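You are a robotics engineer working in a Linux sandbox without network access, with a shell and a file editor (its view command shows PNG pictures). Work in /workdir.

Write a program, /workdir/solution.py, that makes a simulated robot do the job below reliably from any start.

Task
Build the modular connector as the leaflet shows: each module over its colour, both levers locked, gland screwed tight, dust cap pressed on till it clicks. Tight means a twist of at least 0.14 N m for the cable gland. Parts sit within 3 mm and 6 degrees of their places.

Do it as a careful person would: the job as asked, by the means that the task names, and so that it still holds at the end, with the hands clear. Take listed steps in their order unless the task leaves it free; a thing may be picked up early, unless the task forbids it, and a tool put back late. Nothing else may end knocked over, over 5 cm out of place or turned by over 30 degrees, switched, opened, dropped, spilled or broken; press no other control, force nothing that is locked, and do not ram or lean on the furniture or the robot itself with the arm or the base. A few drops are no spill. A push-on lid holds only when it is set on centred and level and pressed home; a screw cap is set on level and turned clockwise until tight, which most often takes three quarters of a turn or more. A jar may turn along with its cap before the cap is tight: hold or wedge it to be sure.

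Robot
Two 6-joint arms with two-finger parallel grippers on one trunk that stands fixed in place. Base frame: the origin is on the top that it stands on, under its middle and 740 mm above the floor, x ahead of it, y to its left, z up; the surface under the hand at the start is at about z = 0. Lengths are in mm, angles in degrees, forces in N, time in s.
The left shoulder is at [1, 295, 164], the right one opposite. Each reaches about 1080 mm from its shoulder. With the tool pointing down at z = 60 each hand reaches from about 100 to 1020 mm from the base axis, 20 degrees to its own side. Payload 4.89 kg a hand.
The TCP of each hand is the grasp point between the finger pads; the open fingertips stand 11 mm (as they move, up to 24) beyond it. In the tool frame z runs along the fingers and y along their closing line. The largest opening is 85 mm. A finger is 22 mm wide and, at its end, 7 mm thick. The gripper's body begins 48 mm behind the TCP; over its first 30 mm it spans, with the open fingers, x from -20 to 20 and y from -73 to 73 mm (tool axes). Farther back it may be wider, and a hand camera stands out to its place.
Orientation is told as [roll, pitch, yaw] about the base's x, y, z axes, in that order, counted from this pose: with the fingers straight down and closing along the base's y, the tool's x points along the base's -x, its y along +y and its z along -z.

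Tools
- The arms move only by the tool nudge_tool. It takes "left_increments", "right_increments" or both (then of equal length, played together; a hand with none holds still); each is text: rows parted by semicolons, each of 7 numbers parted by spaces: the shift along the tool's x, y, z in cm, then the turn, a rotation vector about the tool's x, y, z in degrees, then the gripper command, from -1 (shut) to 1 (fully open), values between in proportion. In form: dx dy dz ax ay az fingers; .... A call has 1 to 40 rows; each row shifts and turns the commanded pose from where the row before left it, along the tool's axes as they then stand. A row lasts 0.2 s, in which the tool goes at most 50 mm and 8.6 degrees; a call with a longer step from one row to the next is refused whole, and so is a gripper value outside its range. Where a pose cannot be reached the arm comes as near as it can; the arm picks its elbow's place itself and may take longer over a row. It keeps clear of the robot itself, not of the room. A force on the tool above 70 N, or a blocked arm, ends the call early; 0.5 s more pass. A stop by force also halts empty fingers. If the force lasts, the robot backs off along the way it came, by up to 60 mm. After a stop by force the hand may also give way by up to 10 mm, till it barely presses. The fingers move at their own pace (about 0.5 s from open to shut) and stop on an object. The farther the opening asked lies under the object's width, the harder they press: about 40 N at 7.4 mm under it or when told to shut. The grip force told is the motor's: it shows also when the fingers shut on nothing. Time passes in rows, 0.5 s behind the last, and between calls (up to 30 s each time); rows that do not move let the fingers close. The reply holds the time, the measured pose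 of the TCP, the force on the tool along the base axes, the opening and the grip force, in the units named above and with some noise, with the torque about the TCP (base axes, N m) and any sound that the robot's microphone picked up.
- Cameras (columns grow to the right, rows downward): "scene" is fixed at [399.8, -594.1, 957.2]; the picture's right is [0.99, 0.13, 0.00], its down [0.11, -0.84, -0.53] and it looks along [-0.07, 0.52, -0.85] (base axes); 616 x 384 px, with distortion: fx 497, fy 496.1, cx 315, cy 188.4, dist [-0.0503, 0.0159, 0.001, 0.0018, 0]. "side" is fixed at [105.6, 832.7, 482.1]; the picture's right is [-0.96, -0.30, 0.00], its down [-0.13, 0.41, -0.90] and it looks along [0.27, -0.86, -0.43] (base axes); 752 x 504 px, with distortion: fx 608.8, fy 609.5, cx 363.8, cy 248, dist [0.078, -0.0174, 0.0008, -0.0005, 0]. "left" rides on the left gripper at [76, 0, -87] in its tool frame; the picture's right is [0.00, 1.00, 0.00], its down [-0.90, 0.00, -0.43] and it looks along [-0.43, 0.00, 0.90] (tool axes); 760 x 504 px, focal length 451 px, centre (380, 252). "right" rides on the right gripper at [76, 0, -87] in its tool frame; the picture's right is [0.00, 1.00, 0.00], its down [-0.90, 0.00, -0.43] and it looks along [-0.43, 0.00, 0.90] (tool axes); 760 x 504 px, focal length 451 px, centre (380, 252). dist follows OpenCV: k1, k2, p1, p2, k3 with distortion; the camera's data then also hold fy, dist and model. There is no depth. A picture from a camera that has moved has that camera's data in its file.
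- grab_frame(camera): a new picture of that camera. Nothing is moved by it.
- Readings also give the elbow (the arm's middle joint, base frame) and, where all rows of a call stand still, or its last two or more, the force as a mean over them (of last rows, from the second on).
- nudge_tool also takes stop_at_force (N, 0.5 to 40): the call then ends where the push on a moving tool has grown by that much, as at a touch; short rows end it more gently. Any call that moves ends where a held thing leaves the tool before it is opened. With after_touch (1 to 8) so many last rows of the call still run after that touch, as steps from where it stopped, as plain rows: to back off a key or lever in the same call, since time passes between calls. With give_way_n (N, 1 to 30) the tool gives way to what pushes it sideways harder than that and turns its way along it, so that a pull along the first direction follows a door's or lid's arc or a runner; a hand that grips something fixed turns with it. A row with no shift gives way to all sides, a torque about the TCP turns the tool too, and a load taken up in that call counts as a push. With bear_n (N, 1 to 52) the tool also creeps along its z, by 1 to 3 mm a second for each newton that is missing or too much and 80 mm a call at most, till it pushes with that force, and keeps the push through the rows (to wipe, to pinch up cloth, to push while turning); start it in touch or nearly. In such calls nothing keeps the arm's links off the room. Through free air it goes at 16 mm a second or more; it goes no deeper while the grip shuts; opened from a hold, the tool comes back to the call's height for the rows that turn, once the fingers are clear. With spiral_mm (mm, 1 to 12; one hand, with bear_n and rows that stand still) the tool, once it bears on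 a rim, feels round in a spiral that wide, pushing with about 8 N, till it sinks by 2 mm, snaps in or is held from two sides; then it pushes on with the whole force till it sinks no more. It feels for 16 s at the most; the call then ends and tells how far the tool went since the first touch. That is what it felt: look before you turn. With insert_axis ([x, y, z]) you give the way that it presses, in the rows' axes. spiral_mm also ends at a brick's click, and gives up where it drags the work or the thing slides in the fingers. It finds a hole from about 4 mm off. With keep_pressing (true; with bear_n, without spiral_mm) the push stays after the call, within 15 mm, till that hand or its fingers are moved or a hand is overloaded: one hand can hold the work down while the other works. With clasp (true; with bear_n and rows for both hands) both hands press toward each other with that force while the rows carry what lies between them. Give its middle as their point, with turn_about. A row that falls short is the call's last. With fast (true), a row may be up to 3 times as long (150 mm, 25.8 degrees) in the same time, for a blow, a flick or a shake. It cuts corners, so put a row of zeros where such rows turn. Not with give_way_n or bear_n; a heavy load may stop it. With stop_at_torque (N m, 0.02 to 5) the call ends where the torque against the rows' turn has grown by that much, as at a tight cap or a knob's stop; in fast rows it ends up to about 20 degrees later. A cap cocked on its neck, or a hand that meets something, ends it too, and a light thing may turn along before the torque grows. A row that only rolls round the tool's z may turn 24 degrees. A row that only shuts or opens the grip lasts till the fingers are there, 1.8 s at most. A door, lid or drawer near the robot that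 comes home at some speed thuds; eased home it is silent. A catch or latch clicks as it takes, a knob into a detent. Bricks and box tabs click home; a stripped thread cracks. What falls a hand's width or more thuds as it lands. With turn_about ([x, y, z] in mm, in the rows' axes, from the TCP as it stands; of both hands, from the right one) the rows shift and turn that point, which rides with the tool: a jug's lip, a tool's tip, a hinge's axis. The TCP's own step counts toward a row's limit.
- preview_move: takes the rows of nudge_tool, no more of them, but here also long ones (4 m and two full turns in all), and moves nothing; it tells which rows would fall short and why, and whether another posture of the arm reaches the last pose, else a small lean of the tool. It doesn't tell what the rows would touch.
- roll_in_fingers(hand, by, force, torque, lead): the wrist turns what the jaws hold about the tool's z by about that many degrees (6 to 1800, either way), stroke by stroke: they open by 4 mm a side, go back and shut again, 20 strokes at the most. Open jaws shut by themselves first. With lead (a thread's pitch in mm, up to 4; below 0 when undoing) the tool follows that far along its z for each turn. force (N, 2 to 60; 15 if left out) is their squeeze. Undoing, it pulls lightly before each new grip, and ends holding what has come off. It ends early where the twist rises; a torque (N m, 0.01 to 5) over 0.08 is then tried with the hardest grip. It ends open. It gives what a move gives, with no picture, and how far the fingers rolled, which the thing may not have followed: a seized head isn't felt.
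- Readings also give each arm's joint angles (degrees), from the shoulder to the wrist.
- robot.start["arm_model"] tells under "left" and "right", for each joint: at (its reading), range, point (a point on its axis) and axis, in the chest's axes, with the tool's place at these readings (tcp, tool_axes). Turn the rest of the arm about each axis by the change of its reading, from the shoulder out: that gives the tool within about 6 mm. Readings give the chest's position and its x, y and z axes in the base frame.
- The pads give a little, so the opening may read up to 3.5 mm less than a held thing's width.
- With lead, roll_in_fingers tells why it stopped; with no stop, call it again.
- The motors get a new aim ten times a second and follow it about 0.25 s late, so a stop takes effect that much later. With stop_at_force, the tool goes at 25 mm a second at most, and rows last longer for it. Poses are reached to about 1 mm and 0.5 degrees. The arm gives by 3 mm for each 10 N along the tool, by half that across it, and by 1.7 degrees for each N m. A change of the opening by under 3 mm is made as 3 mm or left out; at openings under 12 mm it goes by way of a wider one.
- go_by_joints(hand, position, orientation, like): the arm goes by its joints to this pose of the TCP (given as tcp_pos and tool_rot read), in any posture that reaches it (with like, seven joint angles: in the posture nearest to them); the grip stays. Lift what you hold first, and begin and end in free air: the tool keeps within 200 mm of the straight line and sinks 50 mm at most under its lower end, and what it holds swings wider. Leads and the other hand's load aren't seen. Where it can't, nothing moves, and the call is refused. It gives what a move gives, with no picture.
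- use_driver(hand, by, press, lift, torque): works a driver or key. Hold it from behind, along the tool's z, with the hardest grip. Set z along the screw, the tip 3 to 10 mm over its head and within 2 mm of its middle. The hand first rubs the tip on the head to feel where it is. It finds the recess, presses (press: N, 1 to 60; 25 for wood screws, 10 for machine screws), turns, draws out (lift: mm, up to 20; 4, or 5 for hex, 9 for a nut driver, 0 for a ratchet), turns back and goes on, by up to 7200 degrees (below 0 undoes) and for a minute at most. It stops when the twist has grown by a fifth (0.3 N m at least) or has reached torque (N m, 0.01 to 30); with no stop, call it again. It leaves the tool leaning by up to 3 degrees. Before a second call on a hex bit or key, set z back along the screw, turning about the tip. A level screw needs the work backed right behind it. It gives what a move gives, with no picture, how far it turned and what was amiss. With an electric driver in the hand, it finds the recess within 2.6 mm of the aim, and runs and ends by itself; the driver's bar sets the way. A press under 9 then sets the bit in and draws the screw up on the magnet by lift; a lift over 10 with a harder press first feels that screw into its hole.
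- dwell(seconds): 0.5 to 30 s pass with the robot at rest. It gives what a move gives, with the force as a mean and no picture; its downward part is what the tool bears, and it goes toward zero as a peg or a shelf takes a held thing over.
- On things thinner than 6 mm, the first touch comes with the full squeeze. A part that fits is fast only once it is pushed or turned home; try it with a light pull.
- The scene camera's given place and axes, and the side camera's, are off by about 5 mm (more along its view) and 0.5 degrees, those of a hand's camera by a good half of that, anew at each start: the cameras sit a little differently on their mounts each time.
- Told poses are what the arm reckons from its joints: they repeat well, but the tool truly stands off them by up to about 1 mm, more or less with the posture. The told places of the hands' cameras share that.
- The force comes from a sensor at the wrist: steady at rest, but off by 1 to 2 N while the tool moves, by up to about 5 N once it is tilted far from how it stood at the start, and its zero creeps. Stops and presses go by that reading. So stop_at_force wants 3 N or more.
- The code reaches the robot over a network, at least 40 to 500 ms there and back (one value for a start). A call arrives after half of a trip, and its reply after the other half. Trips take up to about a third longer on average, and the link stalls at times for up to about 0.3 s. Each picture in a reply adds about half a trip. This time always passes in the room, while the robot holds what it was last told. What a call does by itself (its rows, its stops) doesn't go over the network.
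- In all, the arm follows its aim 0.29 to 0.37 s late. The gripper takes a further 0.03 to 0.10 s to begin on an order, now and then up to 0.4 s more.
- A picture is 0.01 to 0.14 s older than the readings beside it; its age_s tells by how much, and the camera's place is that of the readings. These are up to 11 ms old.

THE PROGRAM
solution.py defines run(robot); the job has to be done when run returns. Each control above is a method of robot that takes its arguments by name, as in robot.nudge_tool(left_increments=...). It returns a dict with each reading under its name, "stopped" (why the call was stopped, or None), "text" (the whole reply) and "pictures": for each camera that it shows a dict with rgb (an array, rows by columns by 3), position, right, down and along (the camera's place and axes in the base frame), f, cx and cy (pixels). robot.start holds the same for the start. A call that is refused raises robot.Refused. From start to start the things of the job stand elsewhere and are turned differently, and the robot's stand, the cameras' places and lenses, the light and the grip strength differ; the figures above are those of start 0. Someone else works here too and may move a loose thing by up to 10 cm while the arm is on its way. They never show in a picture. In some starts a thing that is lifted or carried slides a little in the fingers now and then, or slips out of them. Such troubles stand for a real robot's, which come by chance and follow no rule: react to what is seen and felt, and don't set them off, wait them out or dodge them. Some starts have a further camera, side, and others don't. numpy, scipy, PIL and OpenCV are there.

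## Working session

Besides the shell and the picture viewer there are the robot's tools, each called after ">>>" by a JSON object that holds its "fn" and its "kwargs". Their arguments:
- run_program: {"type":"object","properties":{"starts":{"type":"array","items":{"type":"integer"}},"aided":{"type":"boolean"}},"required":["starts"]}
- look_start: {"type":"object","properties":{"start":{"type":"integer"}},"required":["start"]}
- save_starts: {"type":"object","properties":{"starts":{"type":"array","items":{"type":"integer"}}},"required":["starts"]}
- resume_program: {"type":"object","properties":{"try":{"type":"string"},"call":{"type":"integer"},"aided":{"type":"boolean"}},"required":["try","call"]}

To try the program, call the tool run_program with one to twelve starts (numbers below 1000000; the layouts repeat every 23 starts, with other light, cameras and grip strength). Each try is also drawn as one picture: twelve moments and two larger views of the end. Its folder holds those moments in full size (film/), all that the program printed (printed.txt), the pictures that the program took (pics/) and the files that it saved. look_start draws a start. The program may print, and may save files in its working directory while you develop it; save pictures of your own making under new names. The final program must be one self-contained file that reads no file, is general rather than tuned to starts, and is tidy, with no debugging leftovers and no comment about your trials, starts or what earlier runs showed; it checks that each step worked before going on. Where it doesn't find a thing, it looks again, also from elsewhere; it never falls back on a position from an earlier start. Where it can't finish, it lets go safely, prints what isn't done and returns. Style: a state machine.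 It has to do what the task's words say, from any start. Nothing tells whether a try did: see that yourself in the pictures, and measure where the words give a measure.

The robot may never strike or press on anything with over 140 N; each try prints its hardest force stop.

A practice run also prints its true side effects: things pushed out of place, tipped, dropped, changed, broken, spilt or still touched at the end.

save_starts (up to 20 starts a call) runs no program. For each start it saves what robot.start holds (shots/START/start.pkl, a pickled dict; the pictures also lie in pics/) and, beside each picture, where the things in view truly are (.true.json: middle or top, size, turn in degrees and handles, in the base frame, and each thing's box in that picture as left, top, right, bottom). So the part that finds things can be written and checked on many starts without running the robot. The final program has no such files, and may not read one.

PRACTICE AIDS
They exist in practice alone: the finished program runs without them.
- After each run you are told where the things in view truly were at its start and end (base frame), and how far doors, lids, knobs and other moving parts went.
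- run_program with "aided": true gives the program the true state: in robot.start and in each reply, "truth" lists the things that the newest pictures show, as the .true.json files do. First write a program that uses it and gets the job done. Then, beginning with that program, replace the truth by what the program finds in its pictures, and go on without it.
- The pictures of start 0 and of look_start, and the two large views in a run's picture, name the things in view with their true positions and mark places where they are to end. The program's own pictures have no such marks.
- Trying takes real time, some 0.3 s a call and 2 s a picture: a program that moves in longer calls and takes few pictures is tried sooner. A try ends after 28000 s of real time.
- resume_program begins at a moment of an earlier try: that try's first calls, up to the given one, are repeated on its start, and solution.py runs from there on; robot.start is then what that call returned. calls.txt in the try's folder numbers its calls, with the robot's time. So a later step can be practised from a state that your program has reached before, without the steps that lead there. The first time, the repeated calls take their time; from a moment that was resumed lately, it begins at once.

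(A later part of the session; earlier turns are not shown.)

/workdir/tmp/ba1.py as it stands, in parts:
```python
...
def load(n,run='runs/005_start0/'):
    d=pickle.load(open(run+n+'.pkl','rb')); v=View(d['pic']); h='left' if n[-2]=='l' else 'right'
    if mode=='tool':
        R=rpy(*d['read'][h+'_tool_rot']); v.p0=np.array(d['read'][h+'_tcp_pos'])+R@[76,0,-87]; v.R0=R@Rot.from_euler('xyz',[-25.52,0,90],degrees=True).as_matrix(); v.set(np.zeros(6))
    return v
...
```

>>> {"fn": "run_program", "kwargs": {"starts": [236,237,238,239,240,241,242,243,244,245,246,247]}}

```text
start 236: the program ran to its end; ended at 961 s after 547 calls; force stops 0; side effects: none; picture: runs/061_start236/film.png
truly, at the start (base frame, mm): base housing middle [235.0, -98.0, 17.0], turned -81.0 degrees; module frame middle [247.0, 265.0, 13.0], turned -88.0 degrees; guide pin middle [375.0, -60.0, 29.0], turned -90.0 degrees; guide bush middle [375.0, -100.0, 25.0], turned -90.0 degrees; power module middle [317.0, -167.0, 18.0], turned -115.0 degrees; pin module middle [317.0, -221.0, 18.0], turned -96.0 degrees; air module middle [358.0, -357.0, 18.0], turned -121.0 degrees; signal module middle [339.0, -299.0, 18.0], turned -60.0 degrees; control module middle [446.0, -243.0, 18.0], turned -68.0 degrees; earth module middle [393.0, -163.0, 18.0], turned -90.0 degrees; profile gasket middle [165.0, 55.0, 11.0], turned 22.0 degrees; connector hood middle [440.0, 273.0, 29.0], turned -124.0 degrees; cable gland middle [260.0, 405.0, 23.0], turned -103.0 degrees; dust cap middle [294.0, 68.0, 7.0], turned -129.0 degrees; leaflet middle [664.0, -23.0, 133.0], turned -94.0 degrees; parts carton middle [695.0, -420.0, 75.0], turned -92.0 degrees
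truly, at the end (base frame, mm): base housing middle [237.0, -98.0, 17.0], turned -81.0 degrees; module frame middle [238.0, -99.0, 37.0], turned -81.0 degrees; guide pin middle [229.0, -40.0, 55.0], turned -81.0 degrees; guide bush middle [247.0, -157.0, 51.0], turned -82.0 degrees; power module middle [231.0, -56.0, 47.0], turned -81.0 degrees; pin module middle [234.0, -73.0, 47.0], turned -81.0 degrees; air module middle [237.0, -91.0, 47.0], turned -81.0 degrees; signal module middle [239.0, -108.0, 47.0], turned -82.0 degrees; control module middle [242.0, -125.0, 47.0], turned -81.0 degrees; earth module middle [244.0, -142.0, 47.0], turned -82.0 degrees; profile gasket middle [238.0, -99.0, 37.0], turned 98.0 degrees; connector hood middle [238.0, -98.0, 69.0], turned -82.0 degrees; cable gland middle [238.0, -98.0, 112.0], turned 146.0 degrees; dust cap middle [238.0, -98.0, 135.0], turned 122.0 degrees; right locking lever middle [248.0, -169.0, 48.0], turned to 52.0 degrees (shut 0.0, open 52.0); left locking lever middle [226.0, -28.0, 48.0], turned to 52.0 degrees (shut 0.0, open 52.0)
truly, parts that move: right locking lever turns from 0 (shut) to 52 (open) degrees: -0 at the start, -0 to 52 on the way, 52 at the end; left locking lever turns from 0 (shut) to 52 (open) degrees: -0 at the start, -0 to 52 on the way, 52 at the end
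The connector is built.

start 237: the program ran to its end; ended at 762 s after 525 calls; force stops 0; side effects: none; picture: runs/061_start237/film.png
truly, at the start (base frame, mm): base housing middle [257.0, -60.0, 17.0], turned -95.0 degrees; module frame middle [165.0, 157.0, 13.0], turned -83.0 degrees; guide pin middle [375.0, -60.0, 29.0], turned -90.0 degrees; guide bush middle [375.0, -100.0, 25.0], turned -90.0 degrees; power module middle [418.0, -179.0, 18.0], turned -130.0 degrees; pin module middle [290.0, -218.0, 18.0], turned -116.0 degrees; air module middle [236.0, -337.0, 18.0], turned -122.0 degrees; signal module middle [185.0, -208.0, 18.0], turned -58.0 degrees; control module middle [479.0, -168.0, 18.0], turned -68.0 degrees; earth module middle [384.0, -243.0, 18.0], turned -84.0 degrees; profile gasket middle [365.0, 104.0, 11.0], turned 11.0 degrees; connector hood middle [451.0, 250.0, 29.0], turned -78.0 degrees; cable gland middle [240.0, 374.0, 23.0], turned -66.0 degrees; dust cap middle [436.0, -97.0, 7.0], turned -108.0 degrees; parts carton middle [695.0, -420.0, 75.0], turned -92.0 degrees; leaflet middle [618.0, -25.0, 133.0], turned -90.0 degrees
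truly, at the end (base frame, mm): base housing middle [262.0, -57.0, 17.0], turned -96.0 degrees; module frame middle [262.0, -56.0, 37.0], turned -96.0 degrees; guide pin middle [269.0, 3.0, 55.0], turned -96.0 degrees; guide bush middle [256.0, -115.0, 51.0], turned -96.0 degrees; power module middle [267.0, -13.0, 47.0], turned -96.0 degrees; pin module middle [265.0, -30.0, 47.0], turned -96.0 degrees; air module middle [263.0, -48.0, 47.0], turned -96.0 degrees; signal module middle [262.0, -65.0, 47.0], turned -96.0 degrees; control module middle [260.0, -82.0, 47.0], turned -96.0 degrees; earth module middle [258.0, -100.0, 47.0], turned -96.0 degrees; profile gasket middle [262.0, -56.0, 37.0], turned 84.0 degrees; connector hood middle [263.0, -56.0, 69.0], turned -96.0 degrees; cable gland middle [263.0, -56.0, 112.0], turned -168.0 degrees; dust cap middle [263.0, -56.0, 135.0], turned 145.0 degrees; right locking lever middle [255.0, -128.0, 48.0], turned to 52.0 degrees (shut 0.0, open 52.0); left locking lever middle [269.0, 15.0, 48.0], turned to 52.0 degrees (shut 0.0, open 52.0)
truly, parts that move: right locking lever turns from 0 (shut) to 52 (open) degrees: -0 at the start, -0 to 52 on the way, 52 at the end; left locking lever turns from 0 (shut) to 52 (open) degrees: -0 at the start, -0 to 52 on the way, 52 at the end
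The connector is built.

start 238: the program ran to its end; ended at 700 s after 510 calls; force stops 0; side effects: none; picture: runs/061_start238/film.png
truly, at the start (base frame, mm): base housing middle [230.0, -82.0, 17.0], turned -70.0 degrees; module frame middle [156.0, 158.0, 13.0], turned -82.0 degrees; guide pin middle [375.0, -60.0, 29.0], turned -90.0 degrees; guide bush middle [375.0, -100.0, 25.0], turned -90.0 degrees; power module middle [435.0, -74.0, 18.0], turned -113.0 degrees; pin module middle [338.0, -182.0, 18.0], turned -88.0 degrees; air module middle [427.0, -273.0, 18.0], turned -62.0 degrees; signal module middle [194.0, -201.0, 18.0], turned -103.0 degrees; control module middle [363.0, -217.0, 18.0], turned -96.0 degrees; earth module middle [274.0, -222.0, 18.0], turned -75.0 degrees; profile gasket middle [342.0, 144.0, 11.0], turned -19.0 degrees; connector hood middle [386.0, 291.0, 29.0], turned -97.0 degrees; cable gland middle [227.0, 406.0, 23.0], turned -92.0 degrees; dust cap middle [324.0, -23.0, 7.0], turned -76.0 degrees; leaflet middle [647.0, 34.0, 133.0], turned -84.0 degrees; parts carton middle [695.0, -420.0, 75.0], turned -92.0 degrees
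truly, at the end (base frame, mm): base housing middle [233.0, -82.0, 17.0], turned -70.0 degrees; module frame middle [234.0, -83.0, 37.0], turned -70.0 degrees; guide pin middle [214.0, -27.0, 55.0], turned -71.0 degrees; guide bush middle [254.0, -138.0, 51.0], turned -71.0 degrees; power module middle [220.0, -42.0, 47.0], turned -70.0 degrees; pin module middle [225.0, -58.0, 47.0], turned -70.0 degrees; air module middle [231.0, -75.0, 47.0], turned -70.0 degrees; signal module middle [237.0, -91.0, 47.0], turned -70.0 degrees; control module middle [243.0, -108.0, 47.0], turned -70.0 degrees; earth module middle [249.0, -124.0, 47.0], turned -70.0 degrees; profile gasket middle [235.0, -82.0, 37.0], turned -70.0 degrees; connector hood middle [235.0, -82.0, 69.0], turned -70.0 degrees; cable gland middle [235.0, -82.0, 112.0], turned 165.0 degrees; dust cap middle [235.0, -82.0, 135.0], turned 176.0 degrees; right locking lever middle [258.0, -150.0, 48.0], turned to 52.0 degrees (shut 0.0, open 52.0); left locking lever middle [209.0, -15.0, 48.0], turned to 52.0 degrees (shut 0.0, open 52.0)
truly, parts that move: right locking lever turns from 0 (shut) to 52 (open) degrees: -0 at the start, -0 to 52 on the way, 52 at the end; left locking lever turns from 0 (shut) to 52 (open) degrees: -0 at the start, -0 to 52 on the way, 52 at the end
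The connector is built.

start 239: the program ran to its end; ended at 787 s after 544 calls; force stops 0; side effects: none; picture: runs/061_start239/film.png
truly, at the start (base frame, mm): base housing middle [277.0, -90.0, 17.0], turned -80.0 degrees; module frame middle [170.0, 260.0, 13.0], turned -84.0 degrees; guide pin middle [375.0, -60.0, 29.0], turned -90.0 degrees; guide bush middle [375.0, -100.0, 25.0], turned -90.0 degrees; power module middle [463.0, -113.0, 18.0], turned -115.0 degrees; pin module middle [176.0, -115.0, 18.0], turned -61.0 degrees; air module middle [276.0, -215.0, 18.0], turned -105.0 degrees; signal module middle [177.0, -202.0, 18.0], turned -97.0 degrees; control module middle [468.0, -190.0, 18.0], turned -73.0 degrees; earth module middle [183.0, -255.0, 18.0], turned -100.0 degrees; profile gasket middle [314.0, 96.0, 11.0], turned 13.0 degrees; connector hood middle [425.0, 269.0, 29.0], turned -69.0 degrees; cable gland middle [287.0, 337.0, 23.0], turned -59.0 degrees; dust cap middle [440.0, -16.0, 7.0], turned -114.0 degrees; leaflet middle [655.0, -25.0, 133.0], turned -85.0 degrees; parts carton middle [695.0, -420.0, 75.0], turned -92.0 degrees
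truly, at the end (base frame, mm): base housing middle [281.0, -91.0, 17.0], turned -80.0 degrees; module frame middle [282.0, -90.0, 37.0], turned -80.0 degrees; guide pin middle [272.0, -32.0, 55.0], turned -80.0 degrees; guide bush middle [292.0, -148.0, 51.0], turned -80.0 degrees; power module middle [274.0, -47.0, 47.0], turned -80.0 degrees; control module middle [286.0, -116.0, 47.0], turned -80.0 degrees; earth module middle [290.0, -133.0, 47.0], turned -80.0 degrees; profile gasket middle [282.0, -90.0, 37.0], turned 100.0 degrees; connector hood middle [282.0, -90.0, 69.0], turned -80.0 degrees; cable gland middle [282.0, -90.0, 112.0], turned -168.0 degrees; dust cap middle [282.0, -90.0, 135.0], turned 148.0 degrees; right locking lever middle [294.0, -161.0, 48.0], turned to 52.0 degrees (shut 0.0, open 52.0); left locking lever middle [269.0, -20.0, 48.0], turned to 52.0 degrees (shut 0.0, open 52.0); leaflet middle [655.0, -25.0, 133.0], turned -85.0 degrees; gasket rest middle [314.0, 96.0, 4.0], turned 13.0 degrees; parts carton middle [695.0, -420.0, 75.0], turned -92.0 degrees
truly, parts that move: right locking lever turns from 0 (shut) to 52 (open) degrees: -0 at the start, -0 to 52 on the way, 52 at the end; left locking lever turns from 0 (shut) to 52 (open) degrees: -0 at the start, -0 to 52 on the way, 52 at the end
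The connector is built.

start 240: the program ran to its end; ended at 788 s after 540 calls; force stops 0; side effects: none; picture: runs/061_start240/film.png
truly, at the start (base frame, mm): base housing middle [273.0, -26.0, 17.0], turned -68.0 degrees; module frame middle [264.0, 258.0, 13.0], turned -73.0 degrees; guide pin middle [375.0, -60.0, 29.0], turned -90.0 degrees; guide bush middle [375.0, -100.0, 25.0], turned -90.0 degrees; power module middle [383.0, -150.0, 18.0], turned -73.0 degrees; pin module middle [178.0, -136.0, 18.0], turned -119.0 degrees; air module middle [467.0, -294.0, 18.0], turned -77.0 degrees; signal module middle [402.0, -301.0, 18.0], turned -100.0 degrees; control module middle [243.0, -205.0, 18.0], turned -99.0 degrees; earth module middle [321.0, -303.0, 18.0], turned -121.0 degrees; profile gasket middle [218.0, 115.0, 11.0], turned 1.0 degrees; connector hood middle [370.0, 248.0, 29.0], turned -105.0 degrees; cable gland middle [327.0, 371.0, 23.0], turned -118.0 degrees; dust cap middle [432.0, -58.0, 7.0], turned -108.0 degrees; leaflet middle [633.0, -22.0, 133.0], turned -89.0 degrees; parts carton middle [695.0, -420.0, 75.0], turned -92.0 degrees
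truly, at the end (base frame, mm): base housing middle [276.0, -26.0, 17.0], turned -68.0 degrees; module frame middle [277.0, -26.0, 37.0], turned -68.0 degrees; guide pin middle [255.0, 29.0, 55.0], turned -68.0 degrees; guide bush middle [299.0, -82.0, 51.0], turned -68.0 degrees; power module middle [261.0, 14.0, 47.0], turned -68.0 degrees; pin module middle [267.0, -2.0, 47.0], turned -68.0 degrees; air module middle [274.0, -19.0, 47.0], turned -69.0 degrees; signal module middle [280.0, -35.0, 47.0], turned -68.0 degrees; control module middle [286.0, -51.0, 47.0], turned -68.0 degrees; earth module middle [292.0, -67.0, 47.0], turned -69.0 degrees; profile gasket middle [277.0, -27.0, 37.0], turned -68.0 degrees; connector hood middle [277.0, -27.0, 69.0], turned -69.0 degrees; cable gland middle [277.0, -27.0, 112.0], turned 133.0 degrees; dust cap middle [277.0, -27.0, 135.0], turned 147.0 degrees; right locking lever middle [302.0, -93.0, 48.0], turned to 52.0 degrees (shut 0.0, open 52.0); left locking lever middle [250.0, 40.0, 48.0], turned to 52.0 degrees (shut 0.0, open 52.0)
truly, parts that move: right locking lever turns from 0 (shut) to 52 (open) degrees: -0 at the start, -0 to 52 on the way, 52 at the end; left locking lever turns from 0 (shut) to 52 (open) degrees: -0 at the start, -0 to 52 on the way, 52 at the end
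The connector is built.

start 241: the program ran to its end; ended at 989 s after 719 calls; force stops 0; side effects: none; picture: runs/061_start241/film.png
truly, at the start (base frame, mm): base housing middle [289.0, -88.0, 17.0], turned -77.0 degrees; module frame middle [334.0, 244.0, 13.0], turned -107.0 degrees; guide pin middle [375.0, -60.0, 29.0], turned -90.0 degrees; guide bush middle [375.0, -100.0, 25.0], turned -90.0 degrees; power module middle [491.0, -104.0, 18.0], turned -104.0 degrees; pin module middle [339.0, -207.0, 18.0], turned -105.0 degrees; air module middle [432.0, -223.0, 18.0], turned -73.0 degrees; signal module middle [198.0, -218.0, 18.0], turned -56.0 degrees; control module middle [386.0, -270.0, 18.0], turned -124.0 degrees; earth module middle [260.0, -235.0, 18.0], turned -73.0 degrees; profile gasket middle [323.0, 91.0, 11.0], turned 7.0 degrees; connector hood middle [437.0, 280.0, 29.0], turned -100.0 degrees; cable gland middle [212.0, 332.0, 23.0], turned -59.0 degrees; dust cap middle [440.0, -43.0, 7.0], turned -92.0 degrees; parts carton middle [695.0, -420.0, 75.0], turned -92.0 degrees; leaflet middle [665.0, -9.0, 133.0], turned -85.0 degrees
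truly, at the end (base frame, mm): base housing middle [292.0, -88.0, 17.0], turned -77.0 degrees; module frame middle [292.0, -88.0, 37.0], turned -77.0 degrees; guide pin middle [280.0, -30.0, 55.0], turned -77.0 degrees; guide bush middle [305.0, -145.0, 51.0], turned -78.0 degrees; power module middle [283.0, -46.0, 47.0], turned -77.0 degrees; pin module middle [287.0, -63.0, 47.0], turned -77.0 degrees; air module middle [291.0, -79.0, 47.0], turned -77.0 degrees; signal module middle [295.0, -96.0, 47.0], turned -77.0 degrees; control module middle [299.0, -113.0, 47.0], turned -77.0 degrees; earth module middle [302.0, -131.0, 47.0], turned -77.0 degrees; profile gasket middle [293.0, -88.0, 37.0], turned -78.0 degrees; connector hood middle [293.0, -87.0, 69.0], turned -77.0 degrees; cable gland middle [293.0, -87.0, 112.0], turned 133.0 degrees; dust cap middle [293.0, -87.0, 135.0], turned 155.0 degrees; right locking lever middle [308.0, -158.0, 48.0], turned to 52.0 degrees (shut 0.0, open 52.0); left locking lever middle [276.0, -18.0, 48.0], turned to 52.0 degrees (shut 0.0, open 52.0)
truly, parts that move: right locking lever turns from 0 (shut) to 52 (open) degrees: -0 at the start, -0 to 52 on the way, 52 at the end; left locking lever turns from 0 (shut) to 52 (open) degrees: -0 at the start, -0 to 52 on the way, 52 at the end
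The connector is built.

start 242: the program ran to its end; ended at 1024 s after 550 calls; force stops 0; side effects: none; picture: runs/061_start242/film.png
truly, at the start (base frame, mm): base housing middle [263.0, -78.0, 17.0], turned -88.0 degrees; module frame middle [278.0, 228.0, 13.0], turned -84.0 degrees; guide pin middle [375.0, -60.0, 29.0], turned -90.0 degrees; guide bush middle [375.0, -100.0, 25.0], turned -90.0 degrees; power module middle [356.0, -201.0, 18.0], turned -81.0 degrees; pin module middle [170.0, -195.0, 18.0], turned -105.0 degrees; air module middle [424.0, -188.0, 18.0], turned -82.0 degrees; signal module middle [360.0, -330.0, 18.0], turned -74.0 degrees; control module middle [432.0, -129.0, 18.0], turned -78.0 degrees; earth module middle [281.0, -303.0, 18.0], turned -104.0 degrees; profile gasket middle [263.0, 104.0, 11.0], turned 6.0 degrees; connector hood middle [438.0, 264.0, 29.0], turned -73.0 degrees; cable gland middle [229.0, 415.0, 23.0], turned -86.0 degrees; dust cap middle [387.0, 2.0, 7.0], turned -94.0 degrees; parts carton middle [695.0, -420.0, 75.0], turned -92.0 degrees; leaflet middle [649.0, 54.0, 133.0], turned -90.0 degrees
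truly, at the end (base frame, mm): base housing middle [266.0, -85.0, 17.0], turned -89.0 degrees; module frame middle [266.0, -85.0, 37.0], turned -89.0 degrees; guide pin middle [265.0, -25.0, 55.0], turned -89.0 degrees; guide bush middle [267.0, -144.0, 51.0], turned -88.0 degrees; power module middle [266.0, -41.0, 47.0], turned -89.0 degrees; pin module middle [265.0, -58.0, 47.0], turned -89.0 degrees; air module middle [266.0, -76.0, 47.0], turned -89.0 degrees; signal module middle [266.0, -93.0, 47.0], turned -89.0 degrees; control module middle [267.0, -111.0, 47.0], turned -89.0 degrees; earth module middle [267.0, -128.0, 47.0], turned -89.0 degrees; profile gasket middle [266.0, -84.0, 37.0], turned 91.0 degrees; connector hood middle [267.0, -84.0, 69.0], turned -89.0 degrees; cable gland middle [267.0, -84.0, 112.0], turned 133.0 degrees; dust cap middle [267.0, -84.0, 135.0], turned 152.0 degrees; right locking lever middle [267.0, -157.0, 48.0], turned to 52.0 degrees (shut 0.0, open 52.0); left locking lever middle [265.0, -13.0, 48.0], turned to 51.9 degrees (shut 0.0, open 52.0)
truly, parts that move: right locking lever turns from 0 (shut) to 52 (open) degrees: -0 at the start, -0 to 52 on the way, 52 at the end; left locking lever turns from 0 (shut) to 52 (open) degrees: -0 at the start, -0 to 52 on the way, 51.9 at the end
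The connector is built.

start 243: the program ran to its end; ended at 857 s after 531 calls; force stops 0; side effects: none; picture: runs/061_start243/film.png
truly, at the start (base frame, mm): base housing middle [288.0, -58.0, 17.0], turned -73.0 degrees; module frame middle [244.0, 239.0, 13.0], turned -102.0 degrees; guide pin middle [375.0, -60.0, 29.0], turned -90.0 degrees; guide bush middle [375.0, -100.0, 25.0], turned -90.0 degrees; power module middle [364.0, -209.0, 18.0], turned -60.0 degrees; pin module middle [174.0, -179.0, 18.0], turned -109.0 degrees; air module middle [453.0, -216.0, 18.0], turned -127.0 degrees; signal module middle [367.0, -322.0, 18.0], turned -84.0 degrees; control module middle [285.0, -211.0, 18.0], turned -129.0 degrees; earth module middle [337.0, -275.0, 18.0], turned -101.0 degrees; profile gasket middle [314.0, 110.0, 11.0], turned 0.0 degrees; connector hood middle [400.0, 264.0, 29.0], turned -81.0 degrees; cable gland middle [248.0, 359.0, 23.0], turned -79.0 degrees; dust cap middle [417.0, 14.0, 7.0], turned -103.0 degrees; leaflet middle [639.0, 34.0, 133.0], turned -104.0 degrees; parts carton middle [695.0, -420.0, 75.0], turned -92.0 degrees
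truly, at the end (base frame, mm): base housing middle [293.0, -56.0, 17.0], turned -74.0 degrees; module frame middle [293.0, -56.0, 37.0], turned -74.0 degrees; guide pin middle [277.0, 1.0, 55.0], turned -73.0 degrees; guide bush middle [310.0, -113.0, 51.0], turned -74.0 degrees; power module middle [281.0, -15.0, 47.0], turned -74.0 degrees; pin module middle [286.0, -31.0, 47.0], turned -74.0 degrees; air module middle [291.0, -48.0, 47.0], turned -74.0 degrees; signal module middle [296.0, -65.0, 47.0], turned -74.0 degrees; control module middle [301.0, -81.0, 47.0], turned -74.0 degrees; earth module middle [306.0, -98.0, 47.0], turned -74.0 degrees; profile gasket middle [294.0, -56.0, 37.0], turned -73.0 degrees; connector hood middle [294.0, -55.0, 69.0], turned -74.0 degrees; cable gland middle [294.0, -55.0, 112.0], turned 170.0 degrees; dust cap middle [294.0, -55.0, 135.0], turned 146.0 degrees; right locking lever middle [313.0, -125.0, 48.0], turned to 52.0 degrees (shut 0.0, open 52.0); left locking lever middle [273.0, 12.0, 48.0], turned to 52.0 degrees (shut 0.0, open 52.0)
truly, parts that move: right locking lever turns from 0 (shut) to 52 (open) degrees: -0 at the start, -0 to 52 on the way, 52 at the end; left locking lever turns from 0 (shut) to 52 (open) degrees: -0 at the start, -0 to 52 on the way, 52 at the end
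The connector is built.

start 244: the program ran to its end; ended at 886 s after 580 calls; force stops 0; side effects: none; picture: runs/061_start244/film.png
truly, at the start (base frame, mm): base housing middle [247.0, -42.0, 17.0], turned -108.0 degrees; module frame middle [219.0, 299.0, 13.0], turned -84.0 degrees; guide pin middle [375.0, -60.0, 29.0], turned -90.0 degrees; guide bush middle [375.0, -100.0, 25.0], turned -90.0 degrees; power module middle [391.0, -217.0, 18.0], turned -109.0 degrees; pin module middle [278.0, -181.0, 18.0], turned -70.0 degrees; air module middle [470.0, -216.0, 18.0], turned -54.0 degrees; signal module middle [226.0, -297.0, 18.0], turned -117.0 degrees; control module middle [245.0, -244.0, 18.0], turned -54.0 degrees; earth module middle [301.0, -292.0, 18.0], turned -124.0 degrees; profile gasket middle [238.0, 133.0, 11.0], turned 21.0 degrees; connector hood middle [430.0, 269.0, 29.0], turned -91.0 degrees; cable gland middle [378.0, 388.0, 23.0], turned -115.0 degrees; dust cap middle [327.0, 10.0, 7.0], turned -105.0 degrees; parts carton middle [695.0, -420.0, 75.0], turned -92.0 degrees; leaflet middle [664.0, 18.0, 133.0], turned -99.0 degrees
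truly, at the end (base frame, mm): base housing middle [249.0, -41.0, 17.0], turned -109.0 degrees; module frame middle [249.0, -41.0, 37.0], turned -109.0 degrees; guide pin middle [268.0, 15.0, 55.0], turned -109.0 degrees; guide bush middle [230.0, -97.0, 51.0], turned -109.0 degrees; power module middle [263.0, 0.0, 47.0], turned -109.0 degrees; pin module middle [258.0, -16.0, 47.0], turned -109.0 degrees; air module middle [252.0, -33.0, 47.0], turned -109.0 degrees; signal module middle [246.0, -49.0, 47.0], turned -109.0 degrees; control module middle [240.0, -65.0, 47.0], turned -109.0 degrees; earth module middle [235.0, -82.0, 47.0], turned -108.0 degrees; profile gasket middle [249.0, -41.0, 37.0], turned 71.0 degrees; connector hood middle [249.0, -40.0, 69.0], turned -109.0 degrees; cable gland middle [249.0, -40.0, 112.0], turned 134.0 degrees; dust cap middle [249.0, -40.0, 135.0], turned 150.0 degrees; right locking lever middle [226.0, -109.0, 48.0], turned to 52.0 degrees (shut 0.0, open 52.0); left locking lever middle [272.0, 27.0, 48.0], turned to 52.0 degrees (shut 0.0, open 52.0)
truly, parts that move: right locking lever turns from 0 (shut) to 52 (open) degrees: -0 at the start, -0 to 52 on the way, 52 at the end; left locking lever turns from 0 (shut) to 52 (open) degrees: -0 at the start, -0 to 52 on the way, 52 at the end
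The connector is built.

start 245: the program ran to its end; ended at 898 s after 576 calls; force stops 0; side effects: none; picture: runs/061_start245/film.png
truly, at the start (base frame, mm): base housing middle [281.0, -22.0, 17.0], turned -90.0 degrees; module frame middle [316.0, 265.0, 13.0], turned -111.0 degrees; guide pin middle [375.0, -60.0, 29.0], turned -90.0 degrees; guide bush middle [375.0, -100.0, 25.0], turned -90.0 degrees; power module middle [467.0, -118.0, 18.0], turned -116.0 degrees; pin module middle [328.0, -163.0, 18.0], turned -79.0 degrees; air module middle [478.0, -193.0, 18.0], turned -74.0 degrees; signal module middle [345.0, -316.0, 18.0], turned -53.0 degrees; control module middle [349.0, -223.0, 18.0], turned -101.0 degrees; earth module middle [244.0, -165.0, 18.0], turned -113.0 degrees; profile gasket middle [224.0, 136.0, 11.0], turned 15.0 degrees; connector hood middle [450.0, 262.0, 29.0], turned -98.0 degrees; cable gland middle [323.0, 419.0, 23.0], turned -81.0 degrees; dust cap middle [372.0, 77.0, 7.0], turned -81.0 degrees; parts carton middle [695.0, 450.0, 75.0], turned -87.0 degrees; parts carton middle [695.0, -420.0, 75.0], turned -92.0 degrees
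truly, at the end (base frame, mm): base housing middle [284.0, -22.0, 17.0], turned -90.0 degrees; module frame middle [285.0, -22.0, 37.0], turned -90.0 degrees; guide pin middle [285.0, 37.0, 55.0], turned -90.0 degrees; guide bush middle [284.0, -81.0, 51.0], turned -91.0 degrees; power module middle [285.0, 22.0, 47.0], turned -90.0 degrees; pin module middle [284.0, 5.0, 47.0], turned -90.0 degrees; air module middle [285.0, -13.0, 47.0], turned -90.0 degrees; signal module middle [284.0, -31.0, 47.0], turned -91.0 degrees; control module middle [285.0, -48.0, 47.0], turned -90.0 degrees; earth module middle [284.0, -66.0, 47.0], turned -90.0 degrees; profile gasket middle [285.0, -21.0, 37.0], turned 90.0 degrees; connector hood middle [285.0, -21.0, 69.0], turned -91.0 degrees; cable gland middle [285.0, -21.0, 112.0], turned 178.0 degrees; dust cap middle [285.0, -21.0, 135.0], turned 173.0 degrees; right locking lever middle [283.0, -94.0, 48.0], turned to 52.0 degrees (shut 0.0, open 52.0); left locking lever middle [285.0, 50.0, 48.0], turned to 52.0 degrees (shut 0.0, open 52.0)
truly, parts that move: right locking lever turns from 0 (shut) to 52 (open) degrees: -0 at the start, -0 to 52 on the way, 52 at the end; left locking lever turns from 0 (shut) to 52 (open) degrees: -0 at the start, -0 to 52 on the way, 52 at the end
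The connector is built.

start 246: the program ran to its end; ended at 976 s after 696 calls; force stops 0; side effects: none; picture: runs/061_start246/film.png
truly, at the start (base frame, mm): base housing middle [259.0, -25.0, 17.0], turned -79.0 degrees; module frame middle [173.0, 153.0, 13.0], turned -99.0 degrees; guide pin middle [375.0, -60.0, 29.0], turned -90.0 degrees; guide bush middle [375.0, -100.0, 25.0], turned -90.0 degrees; power module middle [386.0, -170.0, 18.0], turned -79.0 degrees; pin module middle [242.0, -194.0, 18.0], turned -75.0 degrees; air module middle [322.0, -222.0, 18.0], turned -102.0 degrees; signal module middle [219.0, -317.0, 18.0], turned -113.0 degrees; control module middle [441.0, -255.0, 18.0], turned -102.0 degrees; earth module middle [181.0, -237.0, 18.0], turned -76.0 degrees; profile gasket middle [306.0, 163.0, 11.0], turned -1.0 degrees; connector hood middle [451.0, 252.0, 29.0], turned -80.0 degrees; cable gland middle [176.0, 362.0, 23.0], turned -77.0 degrees; dust cap middle [337.0, 53.0, 7.0], turned -58.0 degrees; parts carton middle [695.0, -420.0, 75.0], turned -92.0 degrees; leaflet middle [619.0, 70.0, 133.0], turned -88.0 degrees
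truly, at the end (base frame, mm): base housing middle [264.0, -28.0, 17.0], turned -80.0 degrees; module frame middle [264.0, -28.0, 37.0], turned -80.0 degrees; guide pin middle [254.0, 30.0, 55.0], turned -79.0 degrees; guide bush middle [275.0, -86.0, 51.0], turned -80.0 degrees; power module middle [257.0, 15.0, 47.0], turned -80.0 degrees; pin module middle [260.0, -2.0, 47.0], turned -80.0 degrees; air module middle [263.0, -19.0, 47.0], turned -80.0 degrees; signal module middle [266.0, -36.0, 47.0], turned -79.0 degrees; control module middle [270.0, -53.0, 47.0], turned -80.0 degrees; earth module middle [273.0, -70.0, 47.0], turned -80.0 degrees; profile gasket middle [265.0, -27.0, 37.0], turned -80.0 degrees; connector hood middle [265.0, -27.0, 69.0], turned -80.0 degrees; cable gland middle [265.0, -27.0, 112.0], turned -159.0 degrees; dust cap middle [265.0, -27.0, 135.0], turned 107.0 degrees; right locking lever middle [277.0, -98.0, 48.0], turned to 52.0 degrees (shut 0.0, open 52.0); left locking lever middle [251.0, 43.0, 48.0], turned to 52.0 degrees (shut 0.0, open 52.0)
truly, parts that move: right locking lever turns from 0 (shut) to 52 (open) degrees: -0 at the start, -0 to 52 on the way, 52 at the end; left locking lever turns from 0 (shut) to 52 (open) degrees: -0 at the start, -0 to 52 on the way, 52 at the end
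The connector is built.

start 247: the program ran to its end; ended at 745 s after 537 calls; force stops 0; side effects: none; picture: runs/061_start247/film.png
truly, at the start (base frame, mm): base housing middle [248.0, -60.0, 17.0], turned -120.0 degrees; module frame middle [177.0, 290.0, 13.0], turned -76.0 degrees; guide pin middle [375.0, -60.0, 29.0], turned -90.0 degrees; guide bush middle [375.0, -100.0, 25.0], turned -90.0 degrees; power module middle [361.0, -184.0, 18.0], turned -94.0 degrees; pin module middle [255.0, -193.0, 18.0], turned -101.0 degrees; air module middle [424.0, -306.0, 18.0], turned -60.0 degrees; signal module middle [365.0, -304.0, 18.0], turned -104.0 degrees; control module middle [438.0, -231.0, 18.0], turned -123.0 degrees; earth module middle [368.0, -260.0, 18.0], turned -90.0 degrees; profile gasket middle [208.0, 146.0, 11.0], turned 32.0 degrees; connector hood middle [425.0, 263.0, 29.0], turned -74.0 degrees; cable gland middle [380.0, 406.0, 23.0], turned -75.0 degrees; dust cap middle [370.0, 25.0, 7.0], turned -78.0 degrees; leaflet middle [636.0, 47.0, 133.0], turned -74.0 degrees; parts carton middle [695.0, -420.0, 75.0], turned -92.0 degrees
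truly, at the end (base frame, mm): base housing middle [249.0, -61.0, 17.0], turned -122.0 degrees; guide pin middle [280.0, -10.0, 55.0], turned -121.0 degrees; guide bush middle [218.0, -111.0, 51.0], turned -122.0 degrees; power module middle [272.0, -24.0, 47.0], turned -122.0 degrees; pin module middle [263.0, -39.0, 47.0], turned -122.0 degrees; air module middle [254.0, -53.0, 47.0], turned -122.0 degrees; signal module middle [245.0, -68.0, 47.0], turned -122.0 degrees; control module middle [235.0, -82.0, 47.0], turned -121.0 degrees; earth module middle [226.0, -98.0, 47.0], turned -122.0 degrees; profile gasket middle [249.0, -60.0, 37.0], turned 58.0 degrees; connector hood middle [249.0, -60.0, 69.0], turned -122.0 degrees; cable gland middle [249.0, -60.0, 112.0], turned 177.0 degrees; dust cap middle [249.0, -60.0, 135.0], turned 175.0 degrees; right locking lever middle [211.0, -122.0, 48.0], turned to 52.0 degrees (shut 0.0, open 52.0); left locking lever middle [286.0, 0.0, 48.0], turned to 52.0 degrees (shut 0.0, open 52.0); leaflet middle [636.0, 47.0, 133.0], turned -74.0 degrees
truly, parts that move: right locking lever turns from 0 (shut) to 52 (open) degrees: -0 at the start, -0 to 52 on the way, 52 at the end; left locking lever turns from 0 (shut) to 52 (open) degrees: -0 at the start, -0 to 52 on the way, 52 at the end
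The connector is built.
```

```bash
cd /workdir && cmp solution.py runs/061_start247/solution.py && cat > tmp/fin.py <<'EOF'
import cv2,numpy as np,glob,json,os,re
B={236:(238,-98),237:(262,-56),238:(234,-82),239:(282,-90),240:(277,-26),241:(292,-88),242:(266,-84),243:(293,-56),244:(249,-41),245:(285,-22),246:(264,-28),247:(249,-60)}
out=[]
for s,(x,y) in B.items():
    F=sorted(glob.glob(f'/workdir/runs/061_start{s}/pics/*_[lr]*.png'),key=lambda f:int(os.path.basename(f).split('_')[0]))
    def crop(f,z,mm,S=250):
        j=json.load(open(f[:-3]+'json')); q=np.array([j['right'],j['down'],j['along']])@(np.array([x,y,z])-j['position']); p=q[:2]/q[2]*j['f']+(j['cx'],j['cy'])
        if q[2]<0 or not(100<p[0]<660 and 60<p[1]<400): return None
        k=S/(mm*j['f']/q[2]); return cv2.warpAffine(cv2.imread(f),np.array([[k,0,S/2-k*p[0]],[0,k,S/2-k*p[1]]]),(S,S),flags=cv2.INTER_AREA)
    def colourful(im):
        h=cv2.cvtColor(im[40:-40,95:-95],cv2.COLOR_BGR2HSV); return ((h[...,0]>98)&(h[...,0]<115)&(h[...,1]>150)&(h[...,2]>90)).sum()>250 and ((h[...,0]>20)&(h[...,0]<30)&(h[...,1]>150)).sum()>250
    C=[(f,crop(f,60,190)) for f in F]; C=[(f,c) for f,c in C if c is not None]
    a=[c for f,c in C if colourful(c)][-1]; b=[c for c in (crop(f,110,210) for f in F) if c is not None][-1]
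    out+=[cv2.putText(a,str(s),(4,20),0,.7,(0,255,255),2),b]
cv2.imwrite('/workdir/tmp/m.png',np.vstack([np.hstack(out[i:i+6]) for i in range(0,24,6)]))
for s in B:
    F=sorted(glob.glob(f'/workdir/runs/061_start{s}/pics/*_[lr]*.png'),key=lambda f:int(os.path.basename(f).split('_')[0]))
    print(s,len(F)-2,re.sub(r'(.)\1*',lambda m:f'{m[1]}{len(m[0])} ',''.join(os.path.basename(f).split('_')[1][0] for f in F[2:])))
EOF
python3 tmp/fin.py
```

```text
236 95 r29 l36 r11 l2 r17 
237 91 r29 l37 r11 l2 r12 
238 89 r27 l37 r11 l2 r12 
239 96 r27 l37 r11 l2 r19 
240 90 r27 l38 r11 l2 r12 
241 127 r27 l36 r11 l2 r51 
242 92 r29 l38 r11 l2 r12 
243 92 r27 l40 r11 l2 r12 
244 95 r27 l39 r11 l2 r16 
245 97 r27 l38 r18 l2 r12 
246 103 r29 l40 r18 l2 r14 
247 93 r27 l41 r11 l2 r12 
```

View /workdir/tmp/m.png

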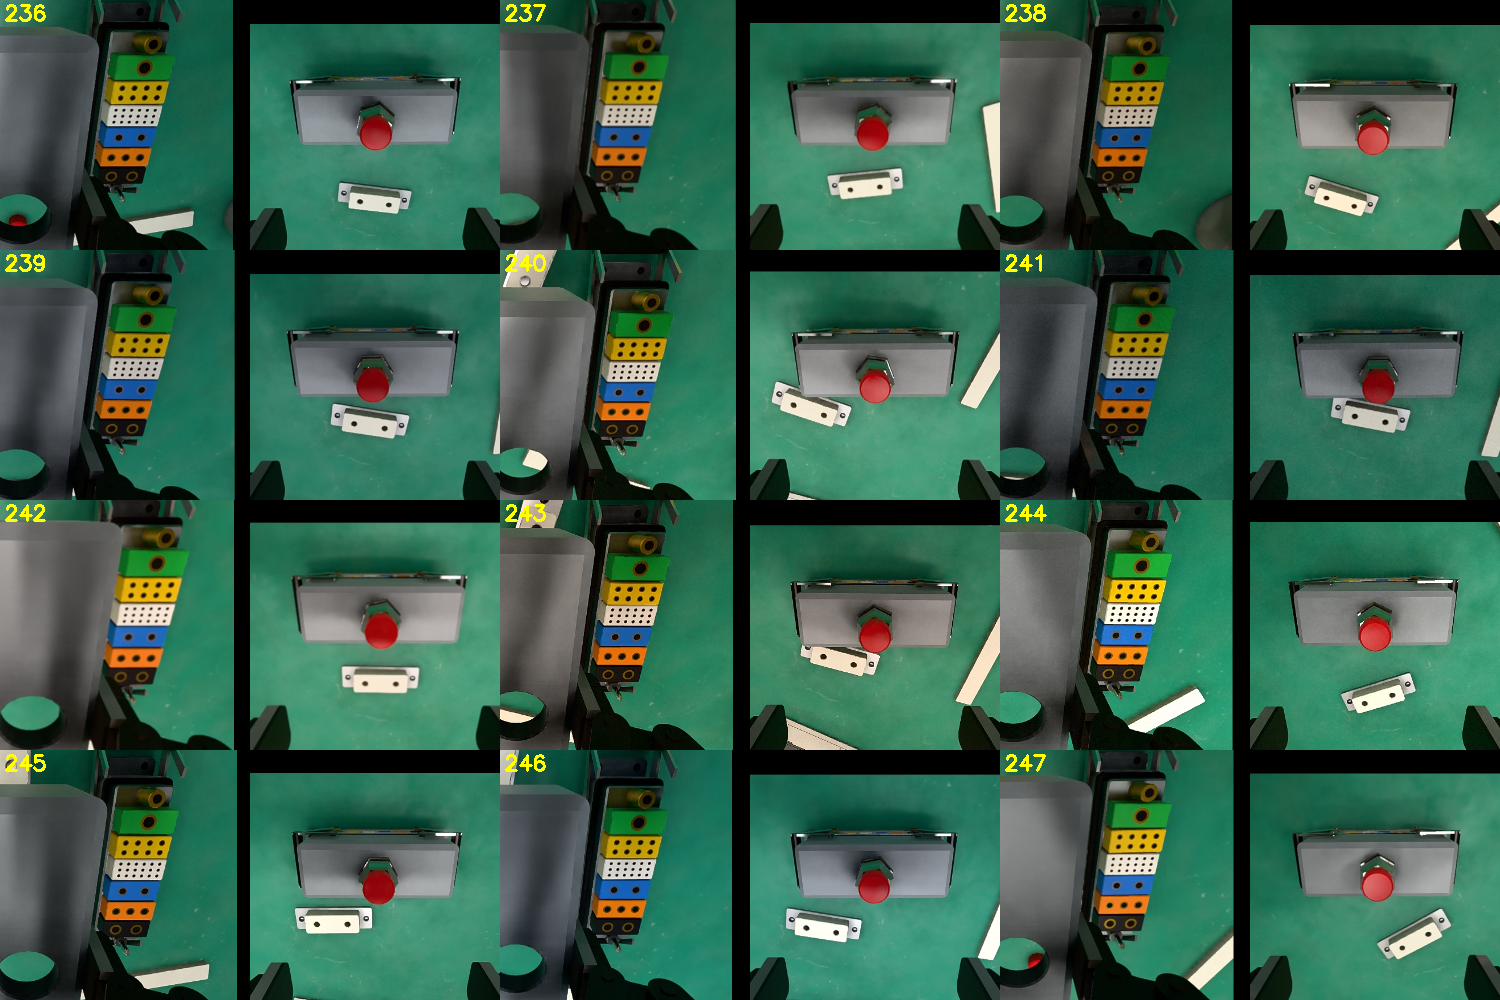

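```bash
cd /workdir && cat > tmp/det.py <<'EOF'
import cv2,numpy as np,glob,os,sys
out=[]
for a in sys.argv[3:]:
    s,i,j=a.split(':'); F=sorted(glob.glob(f'/workdir/runs/{sys.argv[1]}_start{s}/pics/*_[lr]*.png'),key=lambda f:int(os.path.basename(f).split('_')[0]))[2:]
    for f in F[int(i):int(j) if j else None]:
        out.append(cv2.putText(cv2.resize(cv2.imread(f),(228,151),interpolation=cv2.INTER_AREA),s+' '+os.path.basename(f)[:5],(3,14),0,.5,(0,255,255),1))
n=int(sys.argv[2]); out+=[out[0]*0]*(-len(out)%n)
cv2.imwrite('/workdir/tmp/m.png',np.vstack([np.hstack(out[i:i+n]) for i in range(0,len(out),n)]))
EOF
python3 tmp/det.py 061 7 241:78: 236:80: 239:79:
```

```text
(no output)
```

View /workdir/tmp/m.png

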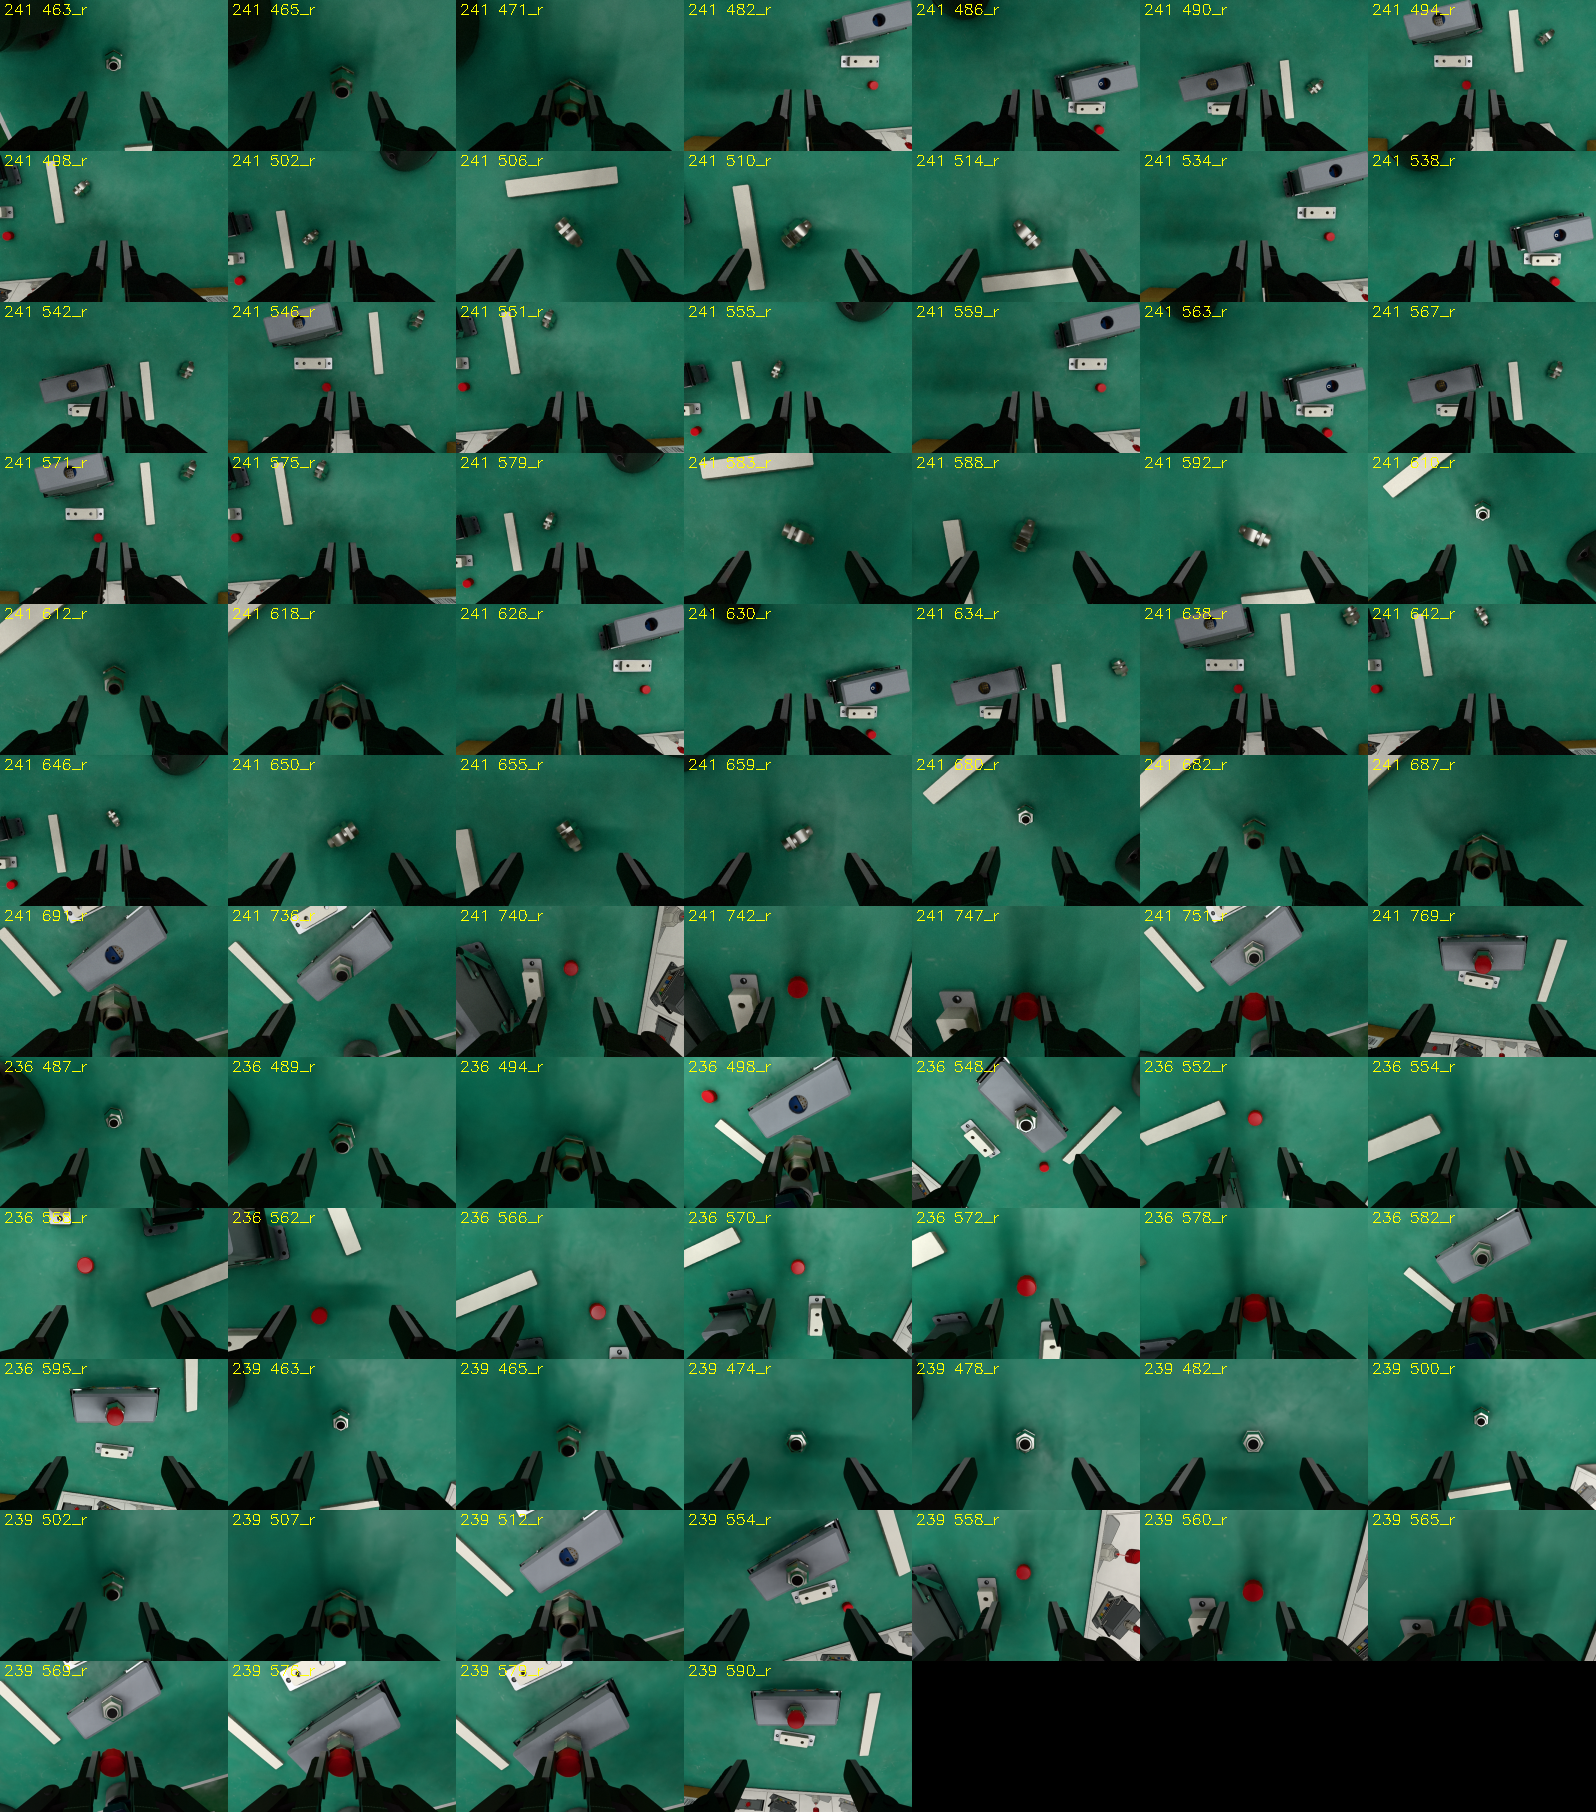

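```bash
cd /workdir && cmp solution.py bak/solution_061.py && echo same && wc -l solution.py && python3 tmp/det.py 061 7 244:79: 245:65:83 246:69:87 246:89: && ls runs/061 | head -30
```

```text
same
1774 solution.pyls: cannot access 'runs/061': No such file or directory
```

```bash
cd /workdir && ls && cat tmp/det.py && ls -la tmp/m.png
```

```text
bak
dev
mk.sh
pics
runs
shots
solution.py
src
start0
tmp
import cv2,numpy as np,glob,os,sys
out=[]
for a in sys.argv[3:]:
    s,i,j=a.split(':'); F=sorted(glob.glob(f'/workdir/runs/{sys.argv[1]}_start{s}/pics/*_[lr]*.png'),key=lambda f:int(os.path.basename(f).split('_')[0]))[2:]
    for f in F[int(i):int(j) if j else None]:
        out.append(cv2.putText(cv2.resize(cv2.imread(f),(228,151),interpolation=cv2.INTER_AREA),s+' '+os.path.basename(f)[:5],(3,14),0,.5,(0,255,255),1))
n=int(sys.argv[2]); out+=[out[0]*0]*(-len(out)%n)
cv2.imwrite('/workdir/tmp/m.png',np.vstack([np.hstack(out[i:i+n]) for i in range(0,len(out),n)]))
-rw-r--r-- 1 agent agent 3106018 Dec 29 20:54 tmp/m.png
```

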